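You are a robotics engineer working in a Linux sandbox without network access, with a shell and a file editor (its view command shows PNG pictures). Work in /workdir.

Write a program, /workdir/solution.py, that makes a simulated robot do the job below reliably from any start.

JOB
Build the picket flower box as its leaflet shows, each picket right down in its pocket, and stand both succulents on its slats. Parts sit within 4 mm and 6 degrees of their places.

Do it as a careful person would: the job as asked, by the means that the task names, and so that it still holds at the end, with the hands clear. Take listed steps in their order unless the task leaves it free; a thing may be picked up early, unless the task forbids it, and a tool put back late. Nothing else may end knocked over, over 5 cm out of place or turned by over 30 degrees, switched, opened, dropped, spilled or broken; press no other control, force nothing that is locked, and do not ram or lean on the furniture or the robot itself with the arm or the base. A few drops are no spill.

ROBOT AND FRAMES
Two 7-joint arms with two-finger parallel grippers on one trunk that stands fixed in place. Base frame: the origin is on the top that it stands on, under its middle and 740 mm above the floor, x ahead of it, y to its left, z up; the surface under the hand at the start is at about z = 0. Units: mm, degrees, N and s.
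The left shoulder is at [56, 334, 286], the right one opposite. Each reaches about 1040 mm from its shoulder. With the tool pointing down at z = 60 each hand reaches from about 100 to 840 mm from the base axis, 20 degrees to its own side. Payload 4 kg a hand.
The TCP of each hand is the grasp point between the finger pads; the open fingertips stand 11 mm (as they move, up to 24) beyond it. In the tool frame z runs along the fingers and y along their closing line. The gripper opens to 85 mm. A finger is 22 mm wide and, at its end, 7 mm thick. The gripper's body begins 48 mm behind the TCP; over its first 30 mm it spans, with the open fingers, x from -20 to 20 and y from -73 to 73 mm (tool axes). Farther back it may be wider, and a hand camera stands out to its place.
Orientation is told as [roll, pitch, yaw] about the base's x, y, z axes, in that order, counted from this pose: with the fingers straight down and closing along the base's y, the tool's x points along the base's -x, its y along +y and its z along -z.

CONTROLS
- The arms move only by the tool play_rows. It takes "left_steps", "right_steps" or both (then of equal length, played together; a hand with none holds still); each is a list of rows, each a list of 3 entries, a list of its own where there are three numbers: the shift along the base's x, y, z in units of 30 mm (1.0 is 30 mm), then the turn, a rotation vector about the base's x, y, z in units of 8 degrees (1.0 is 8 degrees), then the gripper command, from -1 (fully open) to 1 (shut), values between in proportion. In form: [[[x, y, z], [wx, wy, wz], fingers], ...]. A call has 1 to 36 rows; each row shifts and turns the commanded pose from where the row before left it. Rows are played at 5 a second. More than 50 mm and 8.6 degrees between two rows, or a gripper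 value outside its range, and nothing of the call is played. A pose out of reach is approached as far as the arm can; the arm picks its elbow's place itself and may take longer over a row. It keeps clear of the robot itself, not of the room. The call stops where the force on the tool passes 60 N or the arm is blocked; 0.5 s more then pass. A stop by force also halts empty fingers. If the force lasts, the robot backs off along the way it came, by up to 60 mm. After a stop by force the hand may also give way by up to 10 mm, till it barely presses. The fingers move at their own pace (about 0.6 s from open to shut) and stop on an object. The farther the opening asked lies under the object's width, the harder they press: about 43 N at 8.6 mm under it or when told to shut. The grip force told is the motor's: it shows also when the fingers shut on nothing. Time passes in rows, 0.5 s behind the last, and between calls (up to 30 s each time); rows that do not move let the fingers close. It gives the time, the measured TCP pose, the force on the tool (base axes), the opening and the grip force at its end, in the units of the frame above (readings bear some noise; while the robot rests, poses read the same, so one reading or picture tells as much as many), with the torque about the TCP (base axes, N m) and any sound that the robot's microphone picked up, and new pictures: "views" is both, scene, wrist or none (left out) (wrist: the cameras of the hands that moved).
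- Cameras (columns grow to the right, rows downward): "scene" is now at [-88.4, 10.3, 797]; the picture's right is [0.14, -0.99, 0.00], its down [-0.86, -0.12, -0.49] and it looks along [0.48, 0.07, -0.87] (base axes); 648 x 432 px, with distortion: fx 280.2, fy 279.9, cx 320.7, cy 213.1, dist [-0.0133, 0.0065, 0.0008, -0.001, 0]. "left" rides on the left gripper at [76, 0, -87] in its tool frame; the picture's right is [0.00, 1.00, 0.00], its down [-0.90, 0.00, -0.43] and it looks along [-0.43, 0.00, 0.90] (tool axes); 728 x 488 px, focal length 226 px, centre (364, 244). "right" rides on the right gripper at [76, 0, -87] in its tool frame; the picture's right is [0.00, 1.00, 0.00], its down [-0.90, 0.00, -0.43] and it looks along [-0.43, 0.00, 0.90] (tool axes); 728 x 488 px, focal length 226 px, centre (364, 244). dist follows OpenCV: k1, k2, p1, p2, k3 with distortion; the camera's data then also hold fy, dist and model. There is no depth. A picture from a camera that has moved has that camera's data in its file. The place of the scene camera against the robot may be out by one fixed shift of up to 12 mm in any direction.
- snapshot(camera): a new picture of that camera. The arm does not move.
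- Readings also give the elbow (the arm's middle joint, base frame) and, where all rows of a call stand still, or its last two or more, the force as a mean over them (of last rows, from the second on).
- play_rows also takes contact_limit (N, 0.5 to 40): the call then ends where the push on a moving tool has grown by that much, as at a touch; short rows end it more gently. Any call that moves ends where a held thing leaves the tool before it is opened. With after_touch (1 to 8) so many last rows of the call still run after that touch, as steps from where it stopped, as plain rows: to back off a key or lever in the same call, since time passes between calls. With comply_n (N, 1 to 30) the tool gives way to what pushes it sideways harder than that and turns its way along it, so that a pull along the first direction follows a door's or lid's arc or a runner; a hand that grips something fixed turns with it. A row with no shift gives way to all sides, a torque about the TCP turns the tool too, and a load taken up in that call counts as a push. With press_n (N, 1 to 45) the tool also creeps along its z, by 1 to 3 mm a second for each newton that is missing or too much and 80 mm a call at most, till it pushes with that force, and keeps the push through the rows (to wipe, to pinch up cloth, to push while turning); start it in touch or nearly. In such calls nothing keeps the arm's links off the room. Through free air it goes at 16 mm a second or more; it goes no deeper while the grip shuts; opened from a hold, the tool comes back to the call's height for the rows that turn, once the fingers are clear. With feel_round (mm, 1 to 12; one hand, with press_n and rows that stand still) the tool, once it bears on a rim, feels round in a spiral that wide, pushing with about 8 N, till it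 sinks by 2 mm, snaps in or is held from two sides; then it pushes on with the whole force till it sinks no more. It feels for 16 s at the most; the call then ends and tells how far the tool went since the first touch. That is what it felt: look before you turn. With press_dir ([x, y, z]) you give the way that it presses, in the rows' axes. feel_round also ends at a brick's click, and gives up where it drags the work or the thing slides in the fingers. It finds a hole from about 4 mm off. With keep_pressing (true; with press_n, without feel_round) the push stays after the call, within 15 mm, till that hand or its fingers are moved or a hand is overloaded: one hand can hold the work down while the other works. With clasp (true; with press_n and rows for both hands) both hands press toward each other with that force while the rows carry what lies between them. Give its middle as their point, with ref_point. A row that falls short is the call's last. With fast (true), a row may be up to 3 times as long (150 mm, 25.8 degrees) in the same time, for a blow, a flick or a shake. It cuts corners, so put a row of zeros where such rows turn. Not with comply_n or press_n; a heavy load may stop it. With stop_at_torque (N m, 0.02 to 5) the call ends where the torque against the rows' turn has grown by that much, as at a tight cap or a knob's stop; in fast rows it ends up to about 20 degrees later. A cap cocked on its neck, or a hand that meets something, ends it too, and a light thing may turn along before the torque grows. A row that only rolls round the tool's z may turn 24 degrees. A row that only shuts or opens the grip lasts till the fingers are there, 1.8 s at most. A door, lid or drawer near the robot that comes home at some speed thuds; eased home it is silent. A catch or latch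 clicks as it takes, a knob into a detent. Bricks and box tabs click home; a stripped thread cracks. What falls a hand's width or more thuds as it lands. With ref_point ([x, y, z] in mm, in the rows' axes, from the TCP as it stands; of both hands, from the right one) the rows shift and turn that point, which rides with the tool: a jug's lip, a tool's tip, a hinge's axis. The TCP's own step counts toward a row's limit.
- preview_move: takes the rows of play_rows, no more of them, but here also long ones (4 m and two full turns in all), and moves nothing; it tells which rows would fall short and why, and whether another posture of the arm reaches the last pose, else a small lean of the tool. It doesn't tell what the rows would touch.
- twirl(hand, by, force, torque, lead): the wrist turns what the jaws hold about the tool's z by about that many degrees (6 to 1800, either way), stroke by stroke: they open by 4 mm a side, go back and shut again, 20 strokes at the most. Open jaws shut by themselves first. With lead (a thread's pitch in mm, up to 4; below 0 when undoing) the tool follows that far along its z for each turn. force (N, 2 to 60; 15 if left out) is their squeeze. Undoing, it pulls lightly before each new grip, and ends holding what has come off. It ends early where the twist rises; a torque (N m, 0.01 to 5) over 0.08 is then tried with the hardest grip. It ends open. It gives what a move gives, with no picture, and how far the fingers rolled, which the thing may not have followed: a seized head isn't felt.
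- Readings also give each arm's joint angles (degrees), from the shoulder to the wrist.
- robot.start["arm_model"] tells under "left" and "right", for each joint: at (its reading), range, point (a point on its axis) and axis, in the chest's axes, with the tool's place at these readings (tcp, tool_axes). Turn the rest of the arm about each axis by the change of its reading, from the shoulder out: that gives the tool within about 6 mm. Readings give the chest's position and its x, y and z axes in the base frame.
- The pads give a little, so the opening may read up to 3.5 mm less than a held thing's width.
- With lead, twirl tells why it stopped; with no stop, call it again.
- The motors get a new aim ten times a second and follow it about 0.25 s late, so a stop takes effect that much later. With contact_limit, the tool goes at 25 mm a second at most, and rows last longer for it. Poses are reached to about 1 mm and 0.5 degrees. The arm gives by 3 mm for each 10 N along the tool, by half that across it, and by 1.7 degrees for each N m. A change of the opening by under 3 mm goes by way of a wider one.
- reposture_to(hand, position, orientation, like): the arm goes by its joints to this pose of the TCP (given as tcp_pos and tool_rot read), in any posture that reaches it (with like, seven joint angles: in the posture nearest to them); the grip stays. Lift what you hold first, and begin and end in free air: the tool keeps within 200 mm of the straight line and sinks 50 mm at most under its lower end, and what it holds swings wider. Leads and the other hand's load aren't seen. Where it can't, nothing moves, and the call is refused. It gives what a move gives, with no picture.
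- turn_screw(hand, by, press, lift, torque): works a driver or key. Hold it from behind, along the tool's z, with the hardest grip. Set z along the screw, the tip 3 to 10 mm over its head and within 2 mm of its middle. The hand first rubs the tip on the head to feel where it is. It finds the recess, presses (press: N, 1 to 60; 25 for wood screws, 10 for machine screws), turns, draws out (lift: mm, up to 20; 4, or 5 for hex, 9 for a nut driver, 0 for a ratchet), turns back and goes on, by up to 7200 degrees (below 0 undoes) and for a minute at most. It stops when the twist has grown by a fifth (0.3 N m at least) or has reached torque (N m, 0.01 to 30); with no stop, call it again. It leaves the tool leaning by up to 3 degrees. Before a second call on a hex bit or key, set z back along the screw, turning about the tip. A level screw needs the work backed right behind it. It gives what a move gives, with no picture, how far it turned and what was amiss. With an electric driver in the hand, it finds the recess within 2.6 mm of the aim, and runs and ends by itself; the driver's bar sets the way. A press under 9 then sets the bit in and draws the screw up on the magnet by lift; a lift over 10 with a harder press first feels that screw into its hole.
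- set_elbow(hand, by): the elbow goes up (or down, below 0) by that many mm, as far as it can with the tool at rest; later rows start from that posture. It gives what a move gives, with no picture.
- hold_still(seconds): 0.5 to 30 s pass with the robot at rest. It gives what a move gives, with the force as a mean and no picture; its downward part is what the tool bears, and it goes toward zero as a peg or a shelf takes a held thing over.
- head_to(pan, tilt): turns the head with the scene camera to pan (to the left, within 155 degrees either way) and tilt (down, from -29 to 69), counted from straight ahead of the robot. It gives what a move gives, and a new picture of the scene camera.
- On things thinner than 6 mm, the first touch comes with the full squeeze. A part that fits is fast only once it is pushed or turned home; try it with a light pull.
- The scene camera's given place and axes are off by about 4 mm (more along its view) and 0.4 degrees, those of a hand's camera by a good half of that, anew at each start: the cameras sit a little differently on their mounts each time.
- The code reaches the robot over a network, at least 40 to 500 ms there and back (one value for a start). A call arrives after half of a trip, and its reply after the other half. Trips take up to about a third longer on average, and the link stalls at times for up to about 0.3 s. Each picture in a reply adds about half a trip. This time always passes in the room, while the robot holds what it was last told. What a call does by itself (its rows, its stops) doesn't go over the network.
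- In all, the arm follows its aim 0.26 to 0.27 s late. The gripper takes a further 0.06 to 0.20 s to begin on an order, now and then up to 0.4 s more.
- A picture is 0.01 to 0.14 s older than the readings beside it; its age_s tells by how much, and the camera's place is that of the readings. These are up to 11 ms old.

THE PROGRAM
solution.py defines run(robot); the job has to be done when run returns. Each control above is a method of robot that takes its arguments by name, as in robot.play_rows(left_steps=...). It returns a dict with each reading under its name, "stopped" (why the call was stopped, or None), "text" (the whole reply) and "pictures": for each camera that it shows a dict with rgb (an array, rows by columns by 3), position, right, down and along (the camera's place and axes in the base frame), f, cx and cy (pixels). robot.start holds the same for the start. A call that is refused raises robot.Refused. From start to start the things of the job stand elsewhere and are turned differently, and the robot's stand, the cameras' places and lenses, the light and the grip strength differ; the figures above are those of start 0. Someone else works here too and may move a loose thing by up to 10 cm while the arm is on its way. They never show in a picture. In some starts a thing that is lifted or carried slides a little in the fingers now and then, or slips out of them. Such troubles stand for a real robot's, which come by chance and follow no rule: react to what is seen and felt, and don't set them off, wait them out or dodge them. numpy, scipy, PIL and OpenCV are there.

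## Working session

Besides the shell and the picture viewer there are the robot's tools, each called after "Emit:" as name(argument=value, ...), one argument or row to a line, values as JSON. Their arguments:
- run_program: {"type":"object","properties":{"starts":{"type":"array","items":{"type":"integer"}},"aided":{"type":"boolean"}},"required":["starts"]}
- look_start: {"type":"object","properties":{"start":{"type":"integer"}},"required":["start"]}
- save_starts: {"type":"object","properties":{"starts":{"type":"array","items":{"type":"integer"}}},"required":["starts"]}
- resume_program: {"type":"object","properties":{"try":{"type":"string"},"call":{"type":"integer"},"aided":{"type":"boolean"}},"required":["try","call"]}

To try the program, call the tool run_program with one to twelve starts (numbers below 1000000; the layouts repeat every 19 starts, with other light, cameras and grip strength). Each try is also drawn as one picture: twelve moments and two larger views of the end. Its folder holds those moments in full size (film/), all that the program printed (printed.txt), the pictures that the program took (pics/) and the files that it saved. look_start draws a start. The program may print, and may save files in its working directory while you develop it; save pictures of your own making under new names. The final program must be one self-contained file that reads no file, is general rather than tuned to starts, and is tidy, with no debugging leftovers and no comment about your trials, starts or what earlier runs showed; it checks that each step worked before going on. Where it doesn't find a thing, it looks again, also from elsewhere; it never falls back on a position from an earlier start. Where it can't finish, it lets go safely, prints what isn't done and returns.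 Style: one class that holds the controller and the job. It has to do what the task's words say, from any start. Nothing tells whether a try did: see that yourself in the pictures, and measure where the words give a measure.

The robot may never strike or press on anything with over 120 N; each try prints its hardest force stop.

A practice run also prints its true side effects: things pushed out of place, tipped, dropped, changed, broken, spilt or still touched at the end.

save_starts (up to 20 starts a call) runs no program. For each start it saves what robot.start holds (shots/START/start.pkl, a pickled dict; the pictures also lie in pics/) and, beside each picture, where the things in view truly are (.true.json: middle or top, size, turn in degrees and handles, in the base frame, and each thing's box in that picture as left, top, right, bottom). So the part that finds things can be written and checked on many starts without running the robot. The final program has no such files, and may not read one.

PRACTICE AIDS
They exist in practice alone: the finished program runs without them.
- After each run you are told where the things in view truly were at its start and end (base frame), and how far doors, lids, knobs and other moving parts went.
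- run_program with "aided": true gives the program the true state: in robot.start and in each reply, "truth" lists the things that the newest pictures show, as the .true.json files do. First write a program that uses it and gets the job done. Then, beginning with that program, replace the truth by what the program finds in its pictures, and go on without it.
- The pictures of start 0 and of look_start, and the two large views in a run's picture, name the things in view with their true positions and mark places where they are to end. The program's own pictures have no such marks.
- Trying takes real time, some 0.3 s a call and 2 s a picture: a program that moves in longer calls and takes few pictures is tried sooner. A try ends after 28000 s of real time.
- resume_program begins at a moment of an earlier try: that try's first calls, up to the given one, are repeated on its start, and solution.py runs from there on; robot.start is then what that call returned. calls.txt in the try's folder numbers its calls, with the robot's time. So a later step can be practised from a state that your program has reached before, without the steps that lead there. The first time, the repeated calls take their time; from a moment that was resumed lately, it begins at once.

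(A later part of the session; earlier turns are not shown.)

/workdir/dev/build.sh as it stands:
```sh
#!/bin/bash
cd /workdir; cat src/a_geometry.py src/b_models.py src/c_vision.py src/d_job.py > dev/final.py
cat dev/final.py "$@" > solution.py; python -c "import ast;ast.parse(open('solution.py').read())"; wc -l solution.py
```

Emit:
run_program(
  starts=[164,165,166,167,168,169,170,171,172,173,174,175],
)

```text
start 164: the program ran to its end; ended at 1142 s after 414 calls; force stops 0; side effects: none; picture: runs/032_start164/film.png
truly, at the start (base frame, mm): pot slat middle [330.0, 245.0, 19.0], turned 0.0 degrees; potted succulent middle [141.0, -395.0, 26.0], turned 87.0 degrees; pot slat middle [330.0, 185.0, 19.0], turned 0.0 degrees; potted succulent middle [367.0, -378.0, 48.0], turned -178.0 degrees; tall green picket middle [476.0, 105.0, 97.0], turned -90.0 degrees; tall green picket middle [476.0, -305.0, 97.0], turned -90.0 degrees; bare pine picket middle [418.0, 105.0, 83.0], turned -90.0 degrees; bare pine picket middle [418.0, -305.0, 83.0], turned -90.0 degrees; bare pine picket middle [302.0, 105.0, 83.0], turned -90.0 degrees; bare pine picket middle [360.0, -305.0, 83.0], turned -90.0 degrees; short white picket middle [244.0, 105.0, 70.0], turned -90.0 degrees; short white picket middle [360.0, 105.0, 70.0], turned -90.0 degrees; short white picket middle [244.0, -305.0, 70.0], turned -90.0 degrees; short white picket middle [302.0, -305.0, 70.0], turned -90.0 degrees; flower box leaflet middle [639.0, -71.0, 133.0], turned -92.0 degrees; picket board middle [360.0, -100.0, 19.0], turned -90.0 degrees
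truly, at the end (base frame, mm): pot slat middle [292.0, -99.0, 73.0], turned 90.0 degrees; potted succulent middle [316.0, -141.0, 116.0], turned 55.0 degrees; pot slat middle [339.0, -100.0, 73.0], turned 90.0 degrees; potted succulent middle [315.0, -58.0, 116.0], turned 137.0 degrees; tall green picket middle [247.0, -99.0, 107.0], turned 90.0 degrees; tall green picket middle [385.0, -100.0, 107.0], turned 90.0 degrees; bare pine picket middle [246.0, -42.0, 93.0], turned 90.0 degrees; bare pine picket middle [385.0, -158.0, 93.0], turned 90.0 degrees; bare pine picket middle [383.0, -42.0, 93.0], turned -90.0 degrees; bare pine picket middle [247.0, -158.0, 93.0], turned 90.0 degrees; short white picket middle [345.0, -2.0, 80.0], turned -180.0 degrees; short white picket middle [286.0, -2.0, 80.0], turned 0.0 degrees; short white picket middle [287.0, -198.0, 80.0], turned 0.0 degrees; short white picket middle [346.0, -198.0, 80.0], turned 0.0 degrees

start 165: the program ran to its end; ended at 1147 s after 417 calls; force stops 0; side effects: none; picture: runs/032_start165/film.png
truly, at the start (base frame, mm): pot slat middle [280.0, 345.0, 19.0], turned 0.0 degrees; potted succulent middle [204.0, -359.0, 48.0], turned 17.0 degrees; pot slat middle [280.0, 285.0, 19.0], turned 0.0 degrees; potted succulent middle [385.0, -348.0, 48.0], turned 5.0 degrees; tall green picket middle [426.0, 205.0, 97.0], turned -90.0 degrees; tall green picket middle [426.0, -205.0, 97.0], turned -90.0 degrees; bare pine picket middle [368.0, 205.0, 83.0], turned -90.0 degrees; bare pine picket middle [368.0, -205.0, 83.0], turned -90.0 degrees; bare pine picket middle [252.0, 205.0, 83.0], turned -90.0 degrees; bare pine picket middle [310.0, -205.0, 83.0],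 turned -90.0 degrees; short white picket middle [194.0, 205.0, 70.0], turned -90.0 degrees; short white picket middle [310.0, 205.0, 70.0], turned -90.0 degrees; short white picket middle [194.0, -205.0, 70.0], turned -90.0 degrees; short white picket middle [252.0, -205.0, 70.0], turned -90.0 degrees; flower box leaflet middle [591.0, -127.0, 133.0], turned -92.0 degrees; picket board middle [310.0, 0.0, 19.0], turned -90.0 degrees
truly, at the end (base frame, mm): pot slat middle [243.0, 0.0, 73.0], turned -90.0 degrees; potted succulent middle [266.0, -41.0, 116.0], turned 2.0 degrees; pot slat middle [290.0, 1.0, 73.0], turned 90.0 degrees; potted succulent middle [267.0, 40.0, 116.0], turned 5.0 degrees; tall green picket middle [335.0, 0.0, 107.0], turned 90.0 degrees; tall green picket middle [198.0, 0.0, 107.0], turned -90.0 degrees; bare pine picket middle [335.0, 59.0, 93.0], turned 90.0 degrees; bare pine picket middle [335.0, -58.0, 93.0], turned -90.0 degrees; bare pine picket middle [198.0, 59.0, 93.0], turned -90.0 degrees; bare pine picket middle [197.0, -58.0, 93.0], turned 90.0 degrees; short white picket middle [237.0, 99.0, 80.0], turned -180.0 degrees; short white picket middle [296.0, 99.0, 80.0], turned 0.0 degrees; short white picket middle [236.0, -98.0, 80.0], turned 0.0 degrees; short white picket middle [295.0, -99.0, 80.0], turned 0.0 degrees

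start 166: the program ran to its end; ended at 1270 s after 501 calls; force stops 0; side effects: none; picture: runs/032_start166/film.png
truly, at the start (base frame, mm): pot slat middle [330.0, 295.0, 19.0], turned 0.0 degrees; potted succulent middle [162.0, -227.0, 27.0], turned -136.0 degrees; pot slat middle [330.0, 235.0, 19.0], turned 0.0 degrees; potted succulent middle [390.0, -365.0, 48.0], turned -10.0 degrees; tall green picket middle [476.0, 155.0, 97.0], turned -90.0 degrees; tall green picket middle [476.0, -255.0, 97.0], turned -90.0 degrees; bare pine picket middle [418.0, 155.0, 83.0], turned -90.0 degrees; bare pine picket middle [418.0, -255.0, 83.0], turned -90.0 degrees; bare pine picket middle [302.0, 155.0, 83.0], turned -90.0 degrees; bare pine picket middle [360.0, -255.0, 83.0], turned -90.0 degrees; short white picket middle [244.0, 155.0, 70.0], turned -90.0 degrees; short white picket middle [360.0, 155.0, 70.0], turned -90.0 degrees; short white picket middle [244.0, -255.0, 70.0], turned -90.0 degrees; short white picket middle [302.0, -255.0, 70.0], turned -90.0 degrees; flower box leaflet middle [651.0, -17.0, 133.0], turned -88.0 degrees; flower box frame middle [315.0, -50.0, 43.0], turned -90.0 degrees
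truly, at the end (base frame, mm): pot slat middle [292.0, -49.0, 73.0], turned -90.0 degrees; potted succulent middle [315.0, -90.0, 116.0], turned 17.0 degrees; pot slat middle [339.0, -50.0, 73.0], turned 90.0 degrees; potted succulent middle [316.0, -9.0, 116.0], turned 110.0 degrees; tall green picket middle [384.0, -50.0, 107.0], turned 90.0 degrees; tall green picket middle [247.0, -49.0, 107.0], turned -90.0 degrees; bare pine picket middle [385.0, 8.0, 93.0], turned 90.0 degrees; bare pine picket middle [246.0, -109.0, 93.0], turned -90.0 degrees; bare pine picket middle [247.0, 9.0, 93.0], turned 90.0 degrees; bare pine picket middle [384.0, -109.0, 93.0], turned -90.0 degrees; short white picket middle [344.0, 49.0, 80.0], turned 180.0 degrees; short white picket middle [287.0, 49.0, 80.0], turned 180.0 degrees; short white picket middle [345.0, -149.0, 80.0], turned 0.0 degrees; short white picket middle [285.0, -147.0, 80.0], turned 180.0 degrees

start 167: the program ran to its end; ended at 1080 s after 438 calls; force stops 0; side effects: none; picture: runs/032_start167/film.png
truly, at the start (base frame, mm): pot slat middle [280.0, 245.0, 19.0], turned 0.0 degrees; potted succulent middle [188.0, -406.0, 48.0], turned 99.0 degrees; pot slat middle [280.0, 185.0, 19.0], turned 0.0 degrees; potted succulent middle [367.0, -372.0, 48.0], turned 180.0 degrees; tall green picket middle [426.0, 105.0, 97.0], turned -90.0 degrees; tall green picket middle [426.0, -305.0, 97.0], turned -90.0 degrees; bare pine picket middle [368.0, 105.0, 83.0], turned -90.0 degrees; bare pine picket middle [368.0, -305.0, 83.0], turned -90.0 degrees; bare pine picket middle [252.0, 105.0, 83.0], turned -90.0 degrees; bare pine picket middle [310.0, -305.0, 83.0],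 turned -90.0 degrees; short white picket middle [194.0, 105.0, 70.0], turned -90.0 degrees; short white picket middle [310.0, 105.0, 70.0], turned -90.0 degrees; short white picket middle [194.0, -305.0, 70.0], turned -90.0 degrees; short white picket middle [252.0, -305.0, 70.0], turned -90.0 degrees; flower box leaflet middle [591.0, -127.0, 133.0], turned -89.0 degrees; picket board middle [310.0, -100.0, 19.0], turned -90.0 degrees
truly, at the end (base frame, mm): pot slat middle [242.0, -100.0, 73.0], turned -90.0 degrees; potted succulent middle [265.0, -140.0, 116.0], turned 54.0 degrees; pot slat middle [288.0, -100.0, 73.0], turned 90.0 degrees; potted succulent middle [266.0, -59.0, 116.0], turned -60.0 degrees; tall green picket middle [196.0, -99.0, 107.0], turned -90.0 degrees; tall green picket middle [333.0, -100.0, 107.0], turned -90.0 degrees; bare pine picket middle [334.0, -42.0, 93.0], turned -90.0 degrees; bare pine picket middle [333.0, -159.0, 93.0], turned 90.0 degrees; bare pine picket middle [196.0, -159.0, 93.0], turned -90.0 degrees; bare pine picket middle [197.0, -41.0, 93.0], turned 90.0 degrees; short white picket middle [295.0, -2.0, 80.0], turned 180.0 degrees; short white picket middle [237.0, -1.0, 80.0], turned 180.0 degrees; short white picket middle [294.0, -199.0, 80.0], turned 0.0 degrees; short white picket middle [236.0, -197.0, 80.0], turned 0.0 degrees

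start 168: the program ran to its end; ended at 1301 s after 496 calls; force stops 0; side effects: none; picture: runs/032_start168/film.png
truly, at the start (base frame, mm): pot slat middle [330.0, 395.0, 19.0], turned 0.0 degrees; potted succulent middle [150.0, -277.0, 26.0], turned 93.0 degrees; pot slat middle [330.0, 335.0, 19.0], turned 0.0 degrees; potted succulent middle [377.0, -367.0, 26.0], turned -4.0 degrees; tall green picket middle [476.0, 255.0, 97.0], turned -90.0 degrees; tall green picket middle [476.0, -155.0, 97.0], turned -90.0 degrees; bare pine picket middle [418.0, 255.0, 83.0], turned -90.0 degrees; bare pine picket middle [418.0, -155.0, 83.0], turned -90.0 degrees; bare pine picket middle [302.0, 255.0, 83.0], turned -90.0 degrees; bare pine picket middle [360.0, -155.0, 83.0], turned -90.0 degrees; short white picket middle [244.0, 255.0, 70.0], turned -90.0 degrees; short white picket middle [360.0, 255.0, 70.0], turned -90.0 degrees; short white picket middle [244.0, -155.0, 70.0], turned -90.0 degrees; short white picket middle [302.0, -155.0, 70.0], turned -90.0 degrees; flower box frame middle [315.0, 50.0, 43.0], turned -90.0 degrees; picket board middle [360.0, 50.0, 19.0], turned -90.0 degrees
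truly, at the end (base frame, mm): pot slat middle [339.0, 52.0, 73.0], turned -90.0 degrees; potted succulent middle [316.0, 11.0, 116.0], turned -57.0 degrees; pot slat middle [291.0, 52.0, 73.0], turned 90.0 degrees; potted succulent middle [314.0, 91.0, 116.0], turned -102.0 degrees; tall green picket middle [385.0, 51.0, 107.0], turned -90.0 degrees; tall green picket middle [247.0, 50.0, 107.0], turned -90.0 degrees; bare pine picket middle [384.0, 110.0, 93.0], turned -90.0 degrees; bare pine picket middle [247.0, -7.0, 93.0], turned 90.0 degrees; bare pine picket middle [247.0, 110.0, 93.0], turned 90.0 degrees; bare pine picket middle [384.0, -7.0, 93.0], turned 91.0 degrees; short white picket middle [344.0, -47.0, 80.0], turned 180.0 degrees; short white picket middle [286.0, 148.0, 80.0], turned 180.0 degrees; short white picket middle [345.0, 149.0, 80.0], turned 0.0 degrees; short white picket middle [286.0, -48.0, 80.0], turned 0.0 degrees

start 169: the program ran to its end; ended at 1178 s after 436 calls; force stops 0; side effects: none; picture: runs/032_start169/film.png
truly, at the start (base frame, mm): pot slat middle [330.0, 345.0, 19.0], turned 0.0 degrees; potted succulent middle [265.0, -280.0, 48.0], turned -101.0 degrees; pot slat middle [340.0, 270.0, 19.0], turned 175.0 degrees; potted succulent middle [427.0, -318.0, 48.0], turned 107.0 degrees; tall green picket middle [476.0, 205.0, 97.0], turned -90.0 degrees; tall green picket middle [476.0, -205.0, 97.0], turned -90.0 degrees; bare pine picket middle [418.0, 205.0, 83.0], turned -90.0 degrees; bare pine picket middle [418.0, -205.0, 83.0], turned -90.0 degrees; bare pine picket middle [302.0, 205.0, 83.0], turned -90.0 degrees; bare pine picket middle [360.0, -205.0, 83.0], turned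 -90.0 degrees; short white picket middle [244.0, 205.0, 70.0], turned -90.0 degrees; short white picket middle [360.0, 205.0, 70.0], turned -90.0 degrees; short white picket middle [244.0, -205.0, 70.0], turned -90.0 degrees; short white picket middle [302.0, -205.0, 70.0], turned -90.0 degrees; flower box frame middle [315.0, 0.0, 43.0], turned -90.0 degrees; picket board middle [360.0, 0.0, 19.0], turned -90.0 degrees
truly, at the end (base frame, mm): pot slat middle [340.0, 1.0, 73.0], turned -90.0 degrees; potted succulent middle [317.0, 41.0, 116.0], turned -101.0 degrees; pot slat middle [293.0, 2.0, 73.0], turned 90.0 degrees; potted succulent middle [317.0, -40.0, 116.0], turned -148.0 degrees; tall green picket middle [385.0, 1.0, 107.0], turned 90.0 degrees; tall green picket middle [247.0, 0.0, 107.0], turned 90.0 degrees; bare pine picket middle [384.0, 60.0, 93.0], turned 90.0 degrees; bare pine picket middle [246.0, -58.0, 93.0], turned -90.0 degrees; bare pine picket middle [247.0, 60.0, 93.0], turned 90.0 degrees; bare pine picket middle [384.0, -58.0, 93.0], turned -90.0 degrees; short white picket middle [345.0, 99.0, 80.0], turned -180.0 degrees; short white picket middle [287.0, 99.0, 80.0], turned 0.0 degrees; short white picket middle [346.0, -97.0, 80.0], turned 0.0 degrees; short white picket middle [287.0, -97.0, 80.0], turned 0.0 degrees

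start 170: the program ran to its end; ended at 1140 s after 445 calls; force stops 0; side effects: none; picture: runs/032_start170/film.png
truly, at the start (base frame, mm): pot slat middle [330.0, 345.0, 19.0], turned 0.0 degrees; potted succulent middle [146.0, -369.0, 26.0], turned -136.0 degrees; pot slat middle [330.0, 285.0, 19.0], turned 0.0 degrees; potted succulent middle [401.0, -286.0, 48.0], turned -25.0 degrees; tall green picket middle [476.0, 205.0, 97.0], turned -90.0 degrees; tall green picket middle [476.0, -205.0, 97.0], turned -90.0 degrees; bare pine picket middle [418.0, 205.0, 83.0], turned -90.0 degrees; bare pine picket middle [418.0, -205.0, 83.0], turned -90.0 degrees; bare pine picket middle [302.0, 205.0, 83.0], turned -90.0 degrees; bare pine picket middle [360.0, -205.0, 83.0], turned -90.0 degrees; short white picket middle [244.0, 205.0, 70.0], turned -90.0 degrees; short white picket middle [360.0, 205.0, 70.0], turned -90.0 degrees; short white picket middle [244.0, -205.0, 70.0], turned -90.0 degrees; short white picket middle [302.0, -205.0, 70.0], turned -90.0 degrees; flower box leaflet middle [643.0, 76.0, 133.0], turned -87.0 degrees; flower box frame middle [315.0, 0.0, 43.0], turned -90.0 degrees
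truly, at the end (base frame, mm): pot slat middle [293.0, 1.0, 73.0], turned -90.0 degrees; potted succulent middle [316.0, -40.0, 116.0], turned -48.0 degrees; pot slat middle [339.0, 0.0, 73.0], turned 90.0 degrees; potted succulent middle [315.0, 40.0, 116.0], turned -25.0 degrees; tall green picket middle [385.0, 0.0, 107.0], turned 90.0 degrees; tall green picket middle [247.0, 1.0, 107.0], turned -90.0 degrees; bare pine picket middle [385.0, 59.0, 93.0], turned -90.0 degrees; bare pine picket middle [246.0, -58.0, 93.0], turned -90.0 degrees; bare pine picket middle [247.0, 58.0, 93.0], turned -90.0 degrees; bare pine picket middle [384.0, -59.0, 93.0], turned 90.0 degrees; short white picket middle [345.0, 98.0, 80.0], turned -180.0 degrees; short white picket middle [287.0, 98.0, 80.0], turned 0.0 degrees; short white picket middle [345.0, -98.0, 80.0], turned -1.0 degrees; short white picket middle [286.0, -99.0, 80.0], turned 0.0 degrees

start 171: the program ran to its end; ended at 1253 s after 446 calls; force stops 0; side effects: none; picture: runs/032_start171/film.png
truly, at the start (base frame, mm): pot slat middle [280.0, 445.0, 19.0], turned 0.0 degrees; potted succulent middle [205.0, -272.0, 48.0], turned 17.0 degrees; pot slat middle [280.0, 385.0, 19.0], turned 0.0 degrees; potted succulent middle [343.0, -273.0, 48.0], turned 2.0 degrees; tall green picket middle [426.0, 305.0, 97.0], turned -90.0 degrees; tall green picket middle [426.0, -105.0, 97.0], turned -90.0 degrees; bare pine picket middle [368.0, 305.0, 83.0], turned -90.0 degrees; bare pine picket middle [368.0, -105.0, 83.0], turned -90.0 degrees; bare pine picket middle [252.0, 305.0, 83.0], turned -90.0 degrees; bare pine picket middle [310.0, -105.0, 83.0], turned -90.0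 degrees; short white picket middle [194.0, 305.0, 70.0], turned -90.0 degrees; short white picket middle [310.0, 305.0, 70.0], turned -90.0 degrees; short white picket middle [194.0, -105.0, 70.0], turned -90.0 degrees; short white picket middle [252.0, -105.0, 70.0], turned -90.0 degrees; flower box leaflet middle [580.0, 100.0, 133.0], turned -90.0 degrees; picket board middle [310.0, 100.0, 19.0], turned -90.0 degrees
truly, at the end (base frame, mm): pot slat middle [288.0, 101.0, 73.0], turned -90.0 degrees; potted succulent middle [264.0, 59.0, 116.0], turned -27.0 degrees; pot slat middle [241.0, 99.0, 73.0], turned -90.0 degrees; potted succulent middle [265.0, 140.0, 116.0], turned 2.0 degrees; tall green picket middle [333.0, 99.0, 107.0], turned 90.0 degrees; tall green picket middle [195.0, 100.0, 107.0], turned -90.0 degrees; bare pine picket middle [333.0, 159.0, 93.0], turned 90.0 degrees; bare pine picket middle [196.0, 42.0, 93.0], turned -90.0 degrees; bare pine picket middle [196.0, 159.0, 93.0], turned -90.0 degrees; bare pine picket middle [333.0, 41.0, 93.0], turned -90.0 degrees; short white picket middle [293.0, 1.0, 80.0], turned 180.0 degrees; short white picket middle [235.0, 2.0, 80.0], turned 0.0 degrees; short white picket middle [295.0, 198.0, 80.0], turned 0.0 degrees; short white picket middle [236.0, 199.0, 80.0], turned 0.0 degrees

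start 172: the program ran to its end; ended at 1104 s after 444 calls; force stops 0; side effects: none; picture: runs/032_start172/film.png
truly, at the start (base frame, mm): pot slat middle [280.0, 245.0, 19.0], turned 0.0 degrees; potted succulent middle [179.0, -412.0, 48.0], turned -71.0 degrees; pot slat middle [280.0, 185.0, 19.0], turned 0.0 degrees; potted succulent middle [392.0, -430.0, 48.0], turned 34.0 degrees; tall green picket middle [426.0, 105.0, 97.0], turned -90.0 degrees; tall green picket middle [426.0, -305.0, 97.0], turned -90.0 degrees; bare pine picket middle [368.0, 105.0, 83.0], turned -90.0 degrees; bare pine picket middle [368.0, -305.0, 83.0], turned -90.0 degrees; bare pine picket middle [252.0, 105.0, 83.0], turned -90.0 degrees; bare pine picket middle [310.0, -305.0, 83.0], turned -90.0 degrees; short white picket middle [194.0, 105.0, 70.0], turned -90.0 degrees; short white picket middle [310.0, 105.0, 70.0], turned -90.0 degrees; short white picket middle [194.0, -305.0, 70.0], turned -90.0 degrees; short white picket middle [252.0, -305.0, 70.0], turned -90.0 degrees; flower box leaflet middle [594.0, -97.0, 133.0], turned -90.0 degrees; picket board middle [310.0, -100.0, 19.0], turned -90.0 degrees
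truly, at the end (base frame, mm): pot slat middle [241.0, -99.0, 73.0], turned -90.0 degrees; potted succulent middle [264.0, -138.0, 116.0], turned -40.0 degrees; pot slat middle [289.0, -100.0, 73.0], turned -90.0 degrees; potted succulent middle [266.0, -60.0, 116.0], turned -176.0 degrees; tall green picket middle [197.0, -99.0, 107.0], turned -90.0 degrees; tall green picket middle [334.0, -100.0, 107.0], turned -90.0 degrees; bare pine picket middle [196.0, -158.0, 93.0], turned -90.0 degrees; bare pine picket middle [335.0, -157.0, 93.0], turned 90.0 degrees; bare pine picket middle [334.0, -41.0, 93.0], turned -90.0 degrees; bare pine picket middle [197.0, -40.0, 93.0], turned -90.0 degrees; short white picket middle [237.0, -1.0, 80.0], turned -180.0 degrees; short white picket middle [295.0, -2.0, 80.0], turned 180.0 degrees; short white picket middle [294.0, -197.0, 80.0], turned 0.0 degrees; short white picket middle [236.0, -198.0, 80.0], turned 0.0 degrees

start 173: the program ran to its end; ended at 1156 s after 475 calls; force stops 0; side effects: none; picture: runs/032_start173/film.png
truly, at the start (base frame, mm): pot slat middle [330.0, 245.0, 19.0], turned 0.0 degrees; potted succulent middle [258.0, -467.0, 48.0], turned 148.0 degrees; pot slat middle [314.0, 166.0, 19.0], turned -178.0 degrees; potted succulent middle [451.0, -401.0, 48.0], turned 167.0 degrees; tall green picket middle [476.0, 105.0, 97.0], turned -90.0 degrees; tall green picket middle [476.0, -305.0, 97.0], turned -90.0 degrees; bare pine picket middle [418.0, 105.0, 83.0], turned -90.0 degrees; bare pine picket middle [418.0, -305.0, 83.0], turned -90.0 degrees; bare pine picket middle [302.0, 105.0, 83.0], turned -90.0 degrees; bare pine picket middle [360.0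, -305.0, 83.0], turned -90.0 degrees; short white picket middle [244.0, 105.0, 70.0], turned -90.0 degrees; short white picket middle [360.0, 105.0, 70.0], turned -90.0 degrees; short white picket middle [244.0, -305.0, 70.0], turned -90.0 degrees; short white picket middle [302.0, -305.0, 70.0], turned -90.0 degrees; flower box leaflet middle [641.0, -135.0, 133.0], turned -92.0 degrees; flower box frame middle [315.0, -100.0, 43.0], turned -90.0 degrees
truly, at the end (base frame, mm): pot slat middle [339.0, -102.0, 73.0], turned 90.0 degrees; potted succulent middle [315.0, -141.0, 116.0], turned -152.0 degrees; pot slat middle [292.0, -102.0, 73.0], turned 90.0 degrees; potted succulent middle [316.0, -61.0, 116.0], turned 167.0 degrees; tall green picket middle [247.0, -101.0, 107.0], turned 90.0 degrees; tall green picket middle [384.0, -101.0, 107.0], turned 90.0 degrees; bare pine picket middle [247.0, -42.0, 93.0], turned -90.0 degrees; bare pine picket middle [384.0, -160.0, 93.0], turned 90.0 degrees; bare pine picket middle [384.0, -42.0, 93.0], turned -90.0 degrees; bare pine picket middle [246.0, -159.0, 93.0], turned -90.0 degrees; short white picket middle [287.0, -3.0, 80.0], turned -180.0 degrees; short white picket middle [345.0, -2.0, 80.0], turned -180.0 degrees; short white picket middle [287.0, -199.0, 80.0], turned 0.0 degrees; short white picket middle [345.0, -198.0, 80.0], turned -180.0 degrees

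start 174: the program ran to its end; ended at 1203 s after 428 calls; force stops 0; side effects: none; picture: runs/032_start174/film.png
truly, at the start (base frame, mm): pot slat middle [280.0, 345.0, 19.0], turned 0.0 degrees; potted succulent middle [207.0, -341.0, 48.0], turned -111.0 degrees; pot slat middle [280.0, 285.0, 19.0], turned 0.0 degrees; potted succulent middle [381.0, -308.0, 48.0], turned -95.0 degrees; tall green picket middle [426.0, 205.0, 97.0], turned -90.0 degrees; tall green picket middle [426.0, -205.0, 97.0], turned -90.0 degrees; bare pine picket middle [368.0, 205.0, 83.0], turned -90.0 degrees; bare pine picket middle [368.0, -205.0, 83.0], turned -90.0 degrees; bare pine picket middle [252.0, 205.0, 83.0], turned -90.0 degrees; bare pine picket middle [310.0, -205.0, 83.0], turned -90.0 degrees; short white picket middle [194.0, 205.0, 70.0], turned -90.0 degrees; short white picket middle [310.0, 205.0, 70.0], turned -90.0 degrees; short white picket middle [194.0, -205.0, 70.0], turned -90.0 degrees; short white picket middle [252.0, -205.0, 70.0], turned -90.0 degrees; flower box frame middle [265.0, 0.0, 43.0], turned -90.0 degrees; picket board middle [310.0, 0.0, 19.0], turned -90.0 degrees
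truly, at the end (base frame, mm): pot slat middle [242.0, 0.0, 73.0], turned -90.0 degrees; potted succulent middle [265.0, -40.0, 116.0], turned -111.0 degrees; pot slat middle [289.0, -2.0, 73.0], turned 90.0 degrees; potted succulent middle [266.0, 39.0, 116.0], turned 25.0 degrees; tall green picket middle [334.0, -1.0, 107.0], turned 90.0 degrees; tall green picket middle [196.0, -2.0, 107.0], turned 90.0 degrees; bare pine picket middle [334.0, 58.0, 93.0], turned 90.0 degrees; bare pine picket middle [334.0, -59.0, 93.0], turned 90.0 degrees; bare pine picket middle [197.0, 59.0, 93.0], turned -90.0 degrees; bare pine picket middle [197.0, -59.0, 93.0], turned -90.0 degrees; short white picket middle [237.0, 97.0, 80.0], turned 180.0 degrees; short white picket middle [295.0, 97.0, 80.0], turned -180.0 degrees; short white picket middle [236.0, -99.0, 80.0], turned 0.0 degrees; short white picket middle [295.0, -100.0, 80.0], turned 0.0 degrees

start 175: the program ran to its end; ended at 1179 s after 462 calls; force stops 0; side effects: none; picture: runs/032_start175/film.png
truly, at the start (base frame, mm): pot slat middle [330.0, 295.0, 19.0], turned 0.0 degrees; potted succulent middle [221.0, -399.0, 48.0], turned -149.0 degrees; pot slat middle [330.0, 235.0, 19.0], turned 0.0 degrees; potted succulent middle [428.0, -415.0, 48.0], turned 80.0 degrees; tall green picket middle [476.0, 155.0, 97.0], turned -90.0 degrees; tall green picket middle [476.0, -255.0, 97.0], turned -90.0 degrees; bare pine picket middle [418.0, 155.0, 83.0], turned -90.0 degrees; bare pine picket middle [418.0, -255.0, 83.0], turned -90.0 degrees; bare pine picket middle [302.0, 155.0, 83.0], turned -90.0 degrees; bare pine picket middle [360.0, -255.0, 83.0], turned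 -90.0 degrees; short white picket middle [244.0, 155.0, 70.0], turned -90.0 degrees; short white picket middle [360.0, 155.0, 70.0], turned -90.0 degrees; short white picket middle [244.0, -255.0, 70.0], turned -90.0 degrees; short white picket middle [302.0, -255.0, 70.0], turned -90.0 degrees; flower box leaflet middle [641.0, -85.0, 133.0], turned -91.0 degrees; flower box frame middle [315.0, -50.0, 43.0], turned -90.0 degrees
truly, at the end (base frame, mm): pot slat middle [293.0, -49.0, 73.0], turned -90.0 degrees; potted succulent middle [316.0, -90.0, 116.0], turned -74.0 degrees; pot slat middle [339.0, -49.0, 73.0], turned 90.0 degrees; potted succulent middle [316.0, -9.0, 116.0], turned 80.0 degrees; tall green picket middle [384.0, -50.0, 107.0], turned -90.0 degrees; tall green picket middle [247.0, -49.0, 107.0], turned -90.0 degrees; bare pine picket middle [384.0, 9.0, 93.0], turned -90.0 degrees; bare pine picket middle [247.0, -108.0, 93.0], turned -90.0 degrees; bare pine picket middle [247.0, 9.0, 93.0], turned 90.0 degrees; bare pine picket middle [384.0, -109.0, 93.0], turned -90.0 degrees; short white picket middle [345.0, 49.0, 80.0], turned -180.0 degrees; short white picket middle [285.0, 49.0, 80.0], turned 1.0 degrees; short white picket middle [345.0, -147.0, 80.0], turned 0.0 degrees; short white picket middle [287.0, -148.0, 80.0], turned 0.0 degrees
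```

```bash
cd /workdir && cat > dev/ends032.py <<'E'
import numpy as np
D={164:((315,-100),"292 -99 339 -100|316 -141 315 -58|247 -99 385 -100|246 -42 385 -158 383 -42 247 -158|345 -2 286 -2 287 -198 346 -198"),
165:((265,0),"243 0 290 1|266 -41 267 40|335 0 198 0|335 59 335 -58 198 59 197 -58|237 99 296 99 236 -98 295 -99"),
166:((315,-50),"292 -49 339 -50|315 -90 316 -9|384 -50 247 -49|385 8 246 -109 247 9 384 -109|344 49 287 49 345 -149 285 -147"),
167:((265,-100),"242 -100 288 -100|265 -140 266 -59|196 -99 333 -100|334 -42 333 -159 196 -159 197 -41|295 -2 237 -1 294 -199 236 -197"),
168:((315,50),"339 52 291 52|316 11 314 91|385 51 247 50|384 110 247 -7 247 110 384 -7|344 -47 286 148 345 149 286 -48"),
169:((315,0),"340 1 293 2|317 41 317 -40|385 1 247 0|384 60 246 -58 247 60 384 -58|345 99 287 99 346 -97 287 -97"),
170:((315,0),"293 1 339 0|316 -40 315 40|385 0 247 1|385 59 246 -58 247 58 384 -59|345 98 287 98 345 -98 286 -99"),
171:((265,100),"288 101 241 99|264 59 265 140|333 99 195 100|333 159 196 42 196 159 333 41|293 1 235 2 295 198 236 199"),
172:((265,-100),"241 -99 289 -100|264 -138 266 -60|197 -99 334 -100|196 -158 335 -157 334 -41 197 -40|237 -1 295 -2 294 -197 236 -198"),
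173:((315,-100),"339 -102 292 -102|315 -141 316 -61|247 -101 384 -101|247 -42 384 -160 384 -42 246 -159|287 -3 345 -2 287 -199 345 -198"),
174:((265,0),"242 0 289 -2|265 -40 266 39|334 -1 196 -2|334 58 334 -59 197 59 197 -59|237 97 295 97 236 -99 295 -100"),
175:((315,-50),"293 -49 339 -49|316 -90 316 -9|384 -50 247 -49|384 9 247 -108 247 9 384 -109|345 49 285 49 345 -147 287 -148")}
P=[(23,0),(0,40),(68.8,0),(68.8,58.6),(29.3,98.3)]
for s,(c,t) in D.items():
    w=[]
    for p,g in zip(P,t.split('|')):
        xy=np.array(g.split(),float).reshape(-1,2)-c
        seats={(a*p[0],b*p[1]) for a in(1,-1) for b in(1,-1)}
        assert len(seats)==len(xy)
        w.append(max(np.linalg.norm(xy-q,axis=1).min() for q in seats))
    print(s,np.round(w,1))
E
python dev/ends032.py
for d in runs/032_start*; do echo -n "$d printed=$(wc -c < $d/printed.txt) long gaps:"; awk '{t=$2; if(NR>1 && t-p>13 && $1>42) printf " %s(%s,%.0fs)",$1,$4,t-p; p=t}' $d/calls.txt; echo; done; grep -hvE "^[0-9]+ [0-9.]+ s [a-z_]+$" runs/032_start*/calls.txt | head; ls runs/032_start164; ls runs/032_start164/pics | head -5
```

```text
164 [1.  2.  1.3 1.3 1.7]
165 [2.2 2.  1.8 1.8 1.8]
166 [1.  1.4 1.3 1.3 1.5]
167 [0.  1.4 1.  0.9 1.5]
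168 [2.2 1.4 1.6 1.8 1.3]
169 [2.2 2.2 1.6 1.6 2.1]
170 [1.4 1.  1.3 1.3 1.3]
171 [1.4 1.4 1.3 0.9 1.5]
172 [1.4 2.2 1.3 2.  1.5]
173 [2.2 1.4 1.3 1.4 1.8]
174 [2.2 1.4 2.  0.9 1.8]
175 [1.4 1.4 1.3 1.  1.5]
runs/032_start164 printed=0 long gaps:
runs/032_start165 printed=0 long gaps:
runs/032_start166 printed=0 long gaps:
runs/032_start167 printed=0 long gaps: 280(play_rows,24s)
runs/032_start168 printed=0 long gaps: 75(play_rows,16s)
runs/032_start169 printed=0 long gaps: 76(play_rows,17s)
runs/032_start170 printed=0 long gaps:
runs/032_start171 printed=0 long gaps:
runs/032_start172 printed=0 long gaps:
runs/032_start173 printed=0 long gaps: 82(play_rows,18s) 110(play_rows,15s) 141(play_rows,14s)
runs/032_start174 printed=0 long gaps:
runs/032_start175 printed=0 long gaps:
calls.txt
film
film.png
pics
printed.txt
solution.py
000_left.json
000_left.png
000_right.json
000_right.png
000_scene.json
```

View /workdir/runs/032_start168/film.png

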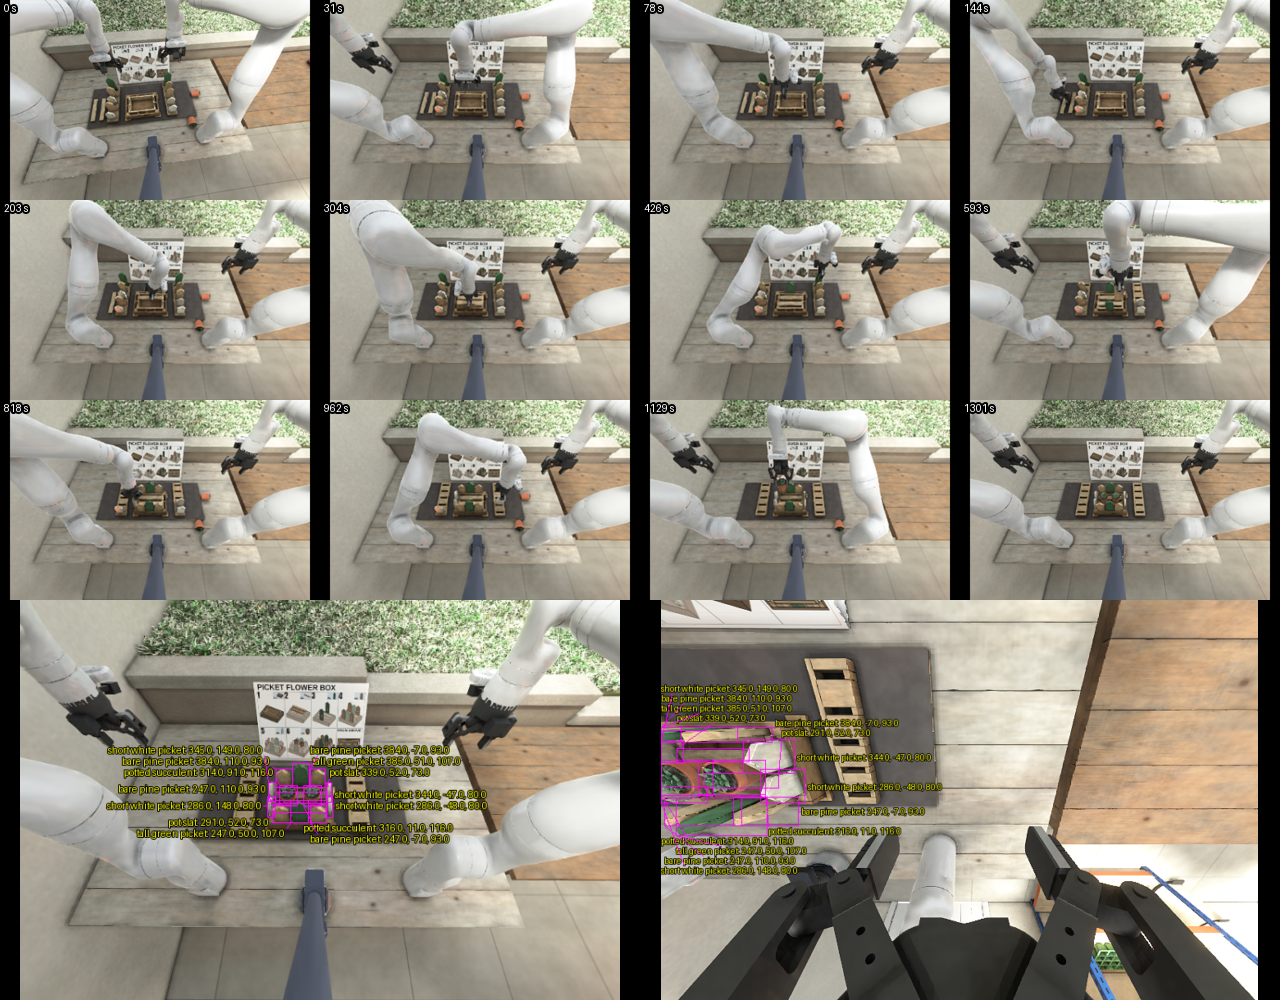

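```bash
cd /workdir && ls runs/032_start167/pics/*.png | wc -l; ls runs/032_start167/pics/*.png | xargs -n1 basename | tr '\n' ' '; echo; for x in "167 255 290" "168 62 80" "169 55 80" "173 58 145"; do set -- $x; echo "== $1"; awk -v a=$2 -v b=$3 '{t=$2; if($1>=a&&$1<=b) printf "%s%s(%.0f) ",$1,($4=="snapshot"?"S":$4=="play_rows"?"":"R"),t-p; p=t}' runs/032_start$1/calls.txt; echo; done; for d in runs/032_start*; do echo -n "$(grep -c snapshot $d/calls.txt) "; done
```

```text
63
000_left.png 000_right.png 000_scene.png 001_scene.png 002_scene.png 009_scene.png 013_right.png 017_right.png 021_right.png 025_right.png 032_left.png 036_left.png 040_left.png 044_left.png 049_scene.png 055_right.png 064_right.png 077_right.png 084_left.png 094_left.png 105_left.png 111_right.png 121_right.png 138_right.png 144_left.png 153_left.png 172_left.png 177_right.png 185_right.png 204_right.png 209_left.png 217_left.png 232_left.png 236_left.png 243_left.png 263_left.png 269_right.png 278_right.png 295_right.png 301_left.png 312_left.png 315_left.png 318_left.png 321_left.png 325_left.png 333_left.png 352_left.png 358_right.png 366_right.png 380_right.png 386_left.png 393_left.png 408_left.png 411_left.png 420_left.png 434_left.png 440_right.png 451_right.png 459_right.png 467_left.png 475_left.png 483_left.png 486_left.png 
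== 167
255(2) 256(6) 257R(2) 258(2) 259(4) 260S(0) 261(2) 262(5) 263(1) 264(2) 265(3) 266(1) 267(3) 268(1) 269(3) 270S(0) 271(1) 272(5) 273S(0) 274(1) 275(3) 276S(0) 277(1) 278(3) 279S(0) 280(24) 281(6) 282S(0) 283(2) 284(5) 285(1) 286(1) 287(3) 288(1) 289(4) 290S(0) 
== 168
62(4) 63(1) 64(2) 65(1) 66(3) 67(2) 68(2) 69(3) 70(2) 71(2) 72(2) 73(4) 74S(0) 75(16) 76(6) 77S(0) 78(5) 79(2) 80(2) 
== 169
55(2) 56(2) 57(4) 58S(0) 59(7) 60(6) 61(5) 62(6) 63(2) 64(2) 65(8) 66S(0) 67(2) 68(5) 69S(0) 70(2) 71(3) 72S(0) 73(2) 74(4) 75S(0) 76(17) 77(5) 78S(0) 79(5) 80(2) 
== 173
58(5) 59(2) 60(1) 61(2) 62(1) 63(4) 64S(0) 65(7) 66(5) 67(4) 68(5) 69(2) 70(2) 71(6) 72S(0) 73(1) 74(4) 75S(0) 76(1) 77(3) 78S(0) 79(1) 80(2) 81S(0) 82(18) 83(4) 84(2) 85(8) 86(3) 87S(0) 88(5) 89(1) 90(2) 91(2) 92(3) 93(1) 94(3) 95(1) 96(8) 97(1) 98(1) 99(4) 100S(0) 101(1) 102(4) 103S(0) 104(1) 105(3) 106S(0) 107(1) 108(3) 109S(0) 110(15) 111(4) 112(2) 113(8) 114(3) 115S(0) 116(4) 117(1) 118(1) 119(1) 120(1) 121(2) 122(2) 123(2) 124(1) 125(3) 126(1) 127(8) 128(1) 129(1) 130(4) 131S(0) 132(1) 133(4) 134S(0) 135(1) 136(3) 137S(0) 138(1) 139(3) 140S(0) 141(14) 142(4) 143(2) 144(8) 145(3) 
57 55 62 59 63 59 61 58 55 68 56 57 
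```

```bash
cd /workdir && cat > dev/strip.py <<'E'
import sys,glob,cv2,numpy as np,os
rows=[]
for spec in sys.argv[2:]:
    run,calls=spec.split(':'); d='/workdir/runs/'+run
    snaps=[int(l.split()[0]) for l in open(d+'/calls.txt') if l.split()[3] in('snapshot','head_to')]
    pics=[p for p in sorted(glob.glob(d+'/pics/*.png')) if not os.path.basename(p).startswith('000')]
    assert len(snaps)==len(pics),(len(snaps),len(pics))
    row=[]
    for c in map(int,calls.split(',')):
        im=cv2.resize(cv2.imread(pics[snaps.index(c)]),(480,322)); cv2.putText(im,'%s call %d'%(run[4:],c),(5,20),0,0.6,(0,255,255),2); row.append(im)
    rows.append(np.hstack(row))
cv2.imwrite(sys.argv[1],np.vstack(rows))
E
python dev/strip.py pics/strip032.png 032_start167:260,270,279,282 032_start169:58,66,75,78 032_start173:72,87,100,131
```

```text
(no output)
```

View /workdir/pics/strip032.png

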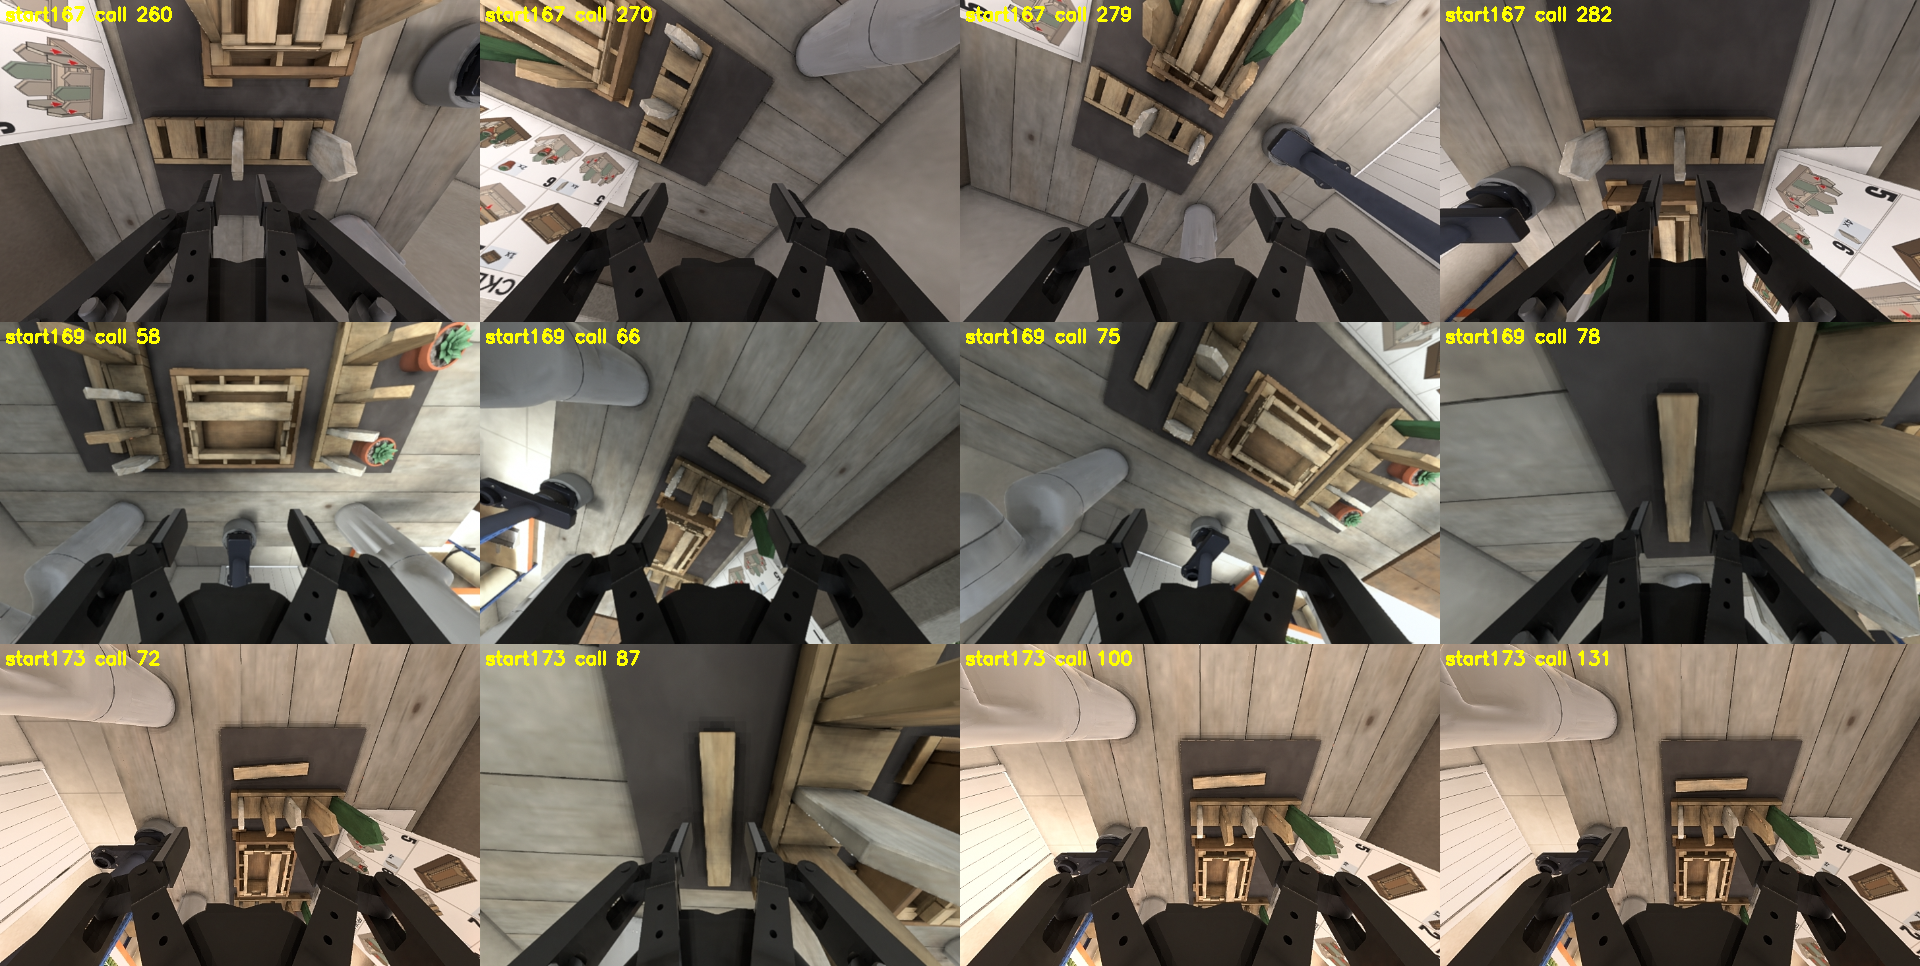

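```bash
cd /workdir && cp solution.py dev/final_032.py && cat > dev/peek.py <<'E'


def run(robot):
    print(robot.start["stopped"], "| gaps", robot.start["left_finger_gap"], robot.start["right_finger_gap"])
E
dev/build.sh dev/peek.py
```

```text
1895 solution.py
```

Emit:
resume_program(
  try="032_start173",
  call=92,
)

```text
start 173: the program ran to its end; ended at 272 s after 0 calls; force stops 0; side effects: none; picture: runs/033_start173/film.png
truly, at the start (base frame, mm): pot slat middle [330.0, 245.0, 19.0], turned 0.0 degrees; potted succulent middle [258.0, -467.0, 48.0], turned 148.0 degrees; pot slat middle [314.0, 166.0, 19.0], turned -178.0 degrees; potted succulent middle [451.0, -401.0, 48.0], turned 167.0 degrees; tall green picket middle [476.0, 105.0, 97.0], turned -90.0 degrees; tall green picket middle [476.0, -305.0, 97.0], turned -90.0 degrees; bare pine picket middle [418.0, 105.0, 83.0], turned -90.0 degrees; bare pine picket middle [418.0, -305.0, 83.0], turned -90.0 degrees; bare pine picket middle [302.0, 105.0, 83.0], turned -90.0 degrees; bare pine picket middle [360.0, -305.0, 83.0], turned -90.0 degrees; short white picket middle [244.0, 105.0, 70.0], turned -90.0 degrees; short white picket middle [360.0, 105.0, 70.0], turned -90.0 degrees; short white picket middle [244.0, -305.0, 70.0], turned -90.0 degrees; short white picket middle [302.0, -305.0, 70.0], turned -90.0 degrees; flower box leaflet middle [641.0, -135.0, 133.0], turned -92.0 degrees; flower box frame middle [315.0, -100.0, 43.0], turned -90.0 degrees
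truly, at the end (base frame, mm): pot slat middle [338.0, -102.0, 73.0], turned 90.0 degrees; potted succulent middle [258.0, -467.0, 48.0], turned 148.0 degrees; pot slat middle [315.0, 189.0, 19.0], turned -176.0 degrees; potted succulent middle [451.0, -401.0, 48.0], turned 167.0 degrees; tall green picket middle [476.0, 105.0, 97.0], turned -90.0 degrees; tall green picket middle [476.0, -305.0, 97.0], turned -90.0 degrees; bare pine picket middle [418.0, 105.0, 83.0], turned -90.0 degrees; bare pine picket middle [418.0, -305.0, 83.0], turned -90.0 degrees; bare pine picket middle [302.0, 105.0, 83.0], turned -90.0 degrees; bare pine picket middle [360.0, -305.0, 83.0], turned -90.0 degrees; short white picket middle [244.0, 105.0, 70.0], turned -90.0 degrees; short white picket middle [360.0, 105.0, 70.0], turned -90.0 degrees; short white picket middle [244.0, -305.0, 70.0], turned -90.0 degrees; short white picket middle [302.0, -305.0, 70.0], turned -90.0 degrees; flower box frame middle [315.0, -101.0, 43.0], turned -90.0 degrees; picket board middle [360.0, -100.0, 19.0], turned -90.0 degrees
stopped in row 11 (right hand): the held thing left the tool; the commanded pose is now the measured one | gaps 85.3 0.0
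```

Emit:
resume_program(
  try="032_start173",
  call=123,
)

```text
start 173: the program ran to its end; ended at 353 s after 0 calls; force stops 0; side effects: sill slat2 is still touched; picture: runs/034_start173/film.png
truly, at the start (base frame, mm): pot slat middle [330.0, 245.0, 19.0], turned 0.0 degrees; potted succulent middle [258.0, -467.0, 48.0], turned 148.0 degrees; pot slat middle [314.0, 166.0, 19.0], turned -178.0 degrees; potted succulent middle [451.0, -401.0, 48.0], turned 167.0 degrees; tall green picket middle [476.0, 105.0, 97.0], turned -90.0 degrees; tall green picket middle [476.0, -305.0, 97.0], turned -90.0 degrees; bare pine picket middle [418.0, 105.0, 83.0], turned -90.0 degrees; bare pine picket middle [418.0, -305.0, 83.0], turned -90.0 degrees; bare pine picket middle [302.0, 105.0, 83.0], turned -90.0 degrees; bare pine picket middle [360.0, -305.0, 83.0], turned -90.0 degrees; short white picket middle [244.0, 105.0, 70.0], turned -90.0 degrees; short white picket middle [360.0, 105.0, 70.0], turned -90.0 degrees; short white picket middle [244.0, -305.0, 70.0], turned -90.0 degrees; short white picket middle [302.0, -305.0, 70.0], turned -90.0 degrees; flower box leaflet middle [641.0, -135.0, 133.0], turned -92.0 degrees; flower box frame middle [315.0, -100.0, 43.0], turned -90.0 degrees
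truly, at the end (base frame, mm): pot slat middle [338.0, -102.0, 73.0], turned 90.0 degrees; potted succulent middle [258.0, -467.0, 48.0], turned 148.0 degrees; pot slat middle [315.0, 188.0, 188.0], turned -176.0 degrees; tall green picket middle [476.0, 105.0, 97.0], turned -90.0 degrees; tall green picket middle [476.0, -305.0, 97.0], turned -90.0 degrees; bare pine picket middle [418.0, 105.0, 83.0], turned -90.0 degrees; bare pine picket middle [418.0, -305.0, 83.0], turned -90.0 degrees; bare pine picket middle [302.0, 105.0, 83.0], turned -90.0 degrees; bare pine picket middle [360.0, -305.0, 83.0], turned -90.0 degrees; short white picket middle [244.0, 105.0, 70.0], turned -90.0 degrees; short white picket middle [360.0, 105.0, 70.0], turned -90.0 degrees; short white picket middle [244.0, -305.0, 70.0], turned -90.0 degrees; short white picket middle [302.0, -305.0, 70.0], turned -90.0 degrees; flower box frame middle [315.0, -101.0, 43.0], turned -90.0 degrees; picket board middle [360.0, -100.0, 19.0], turned -90.0 degrees
None | gaps 85.3 27.8
```

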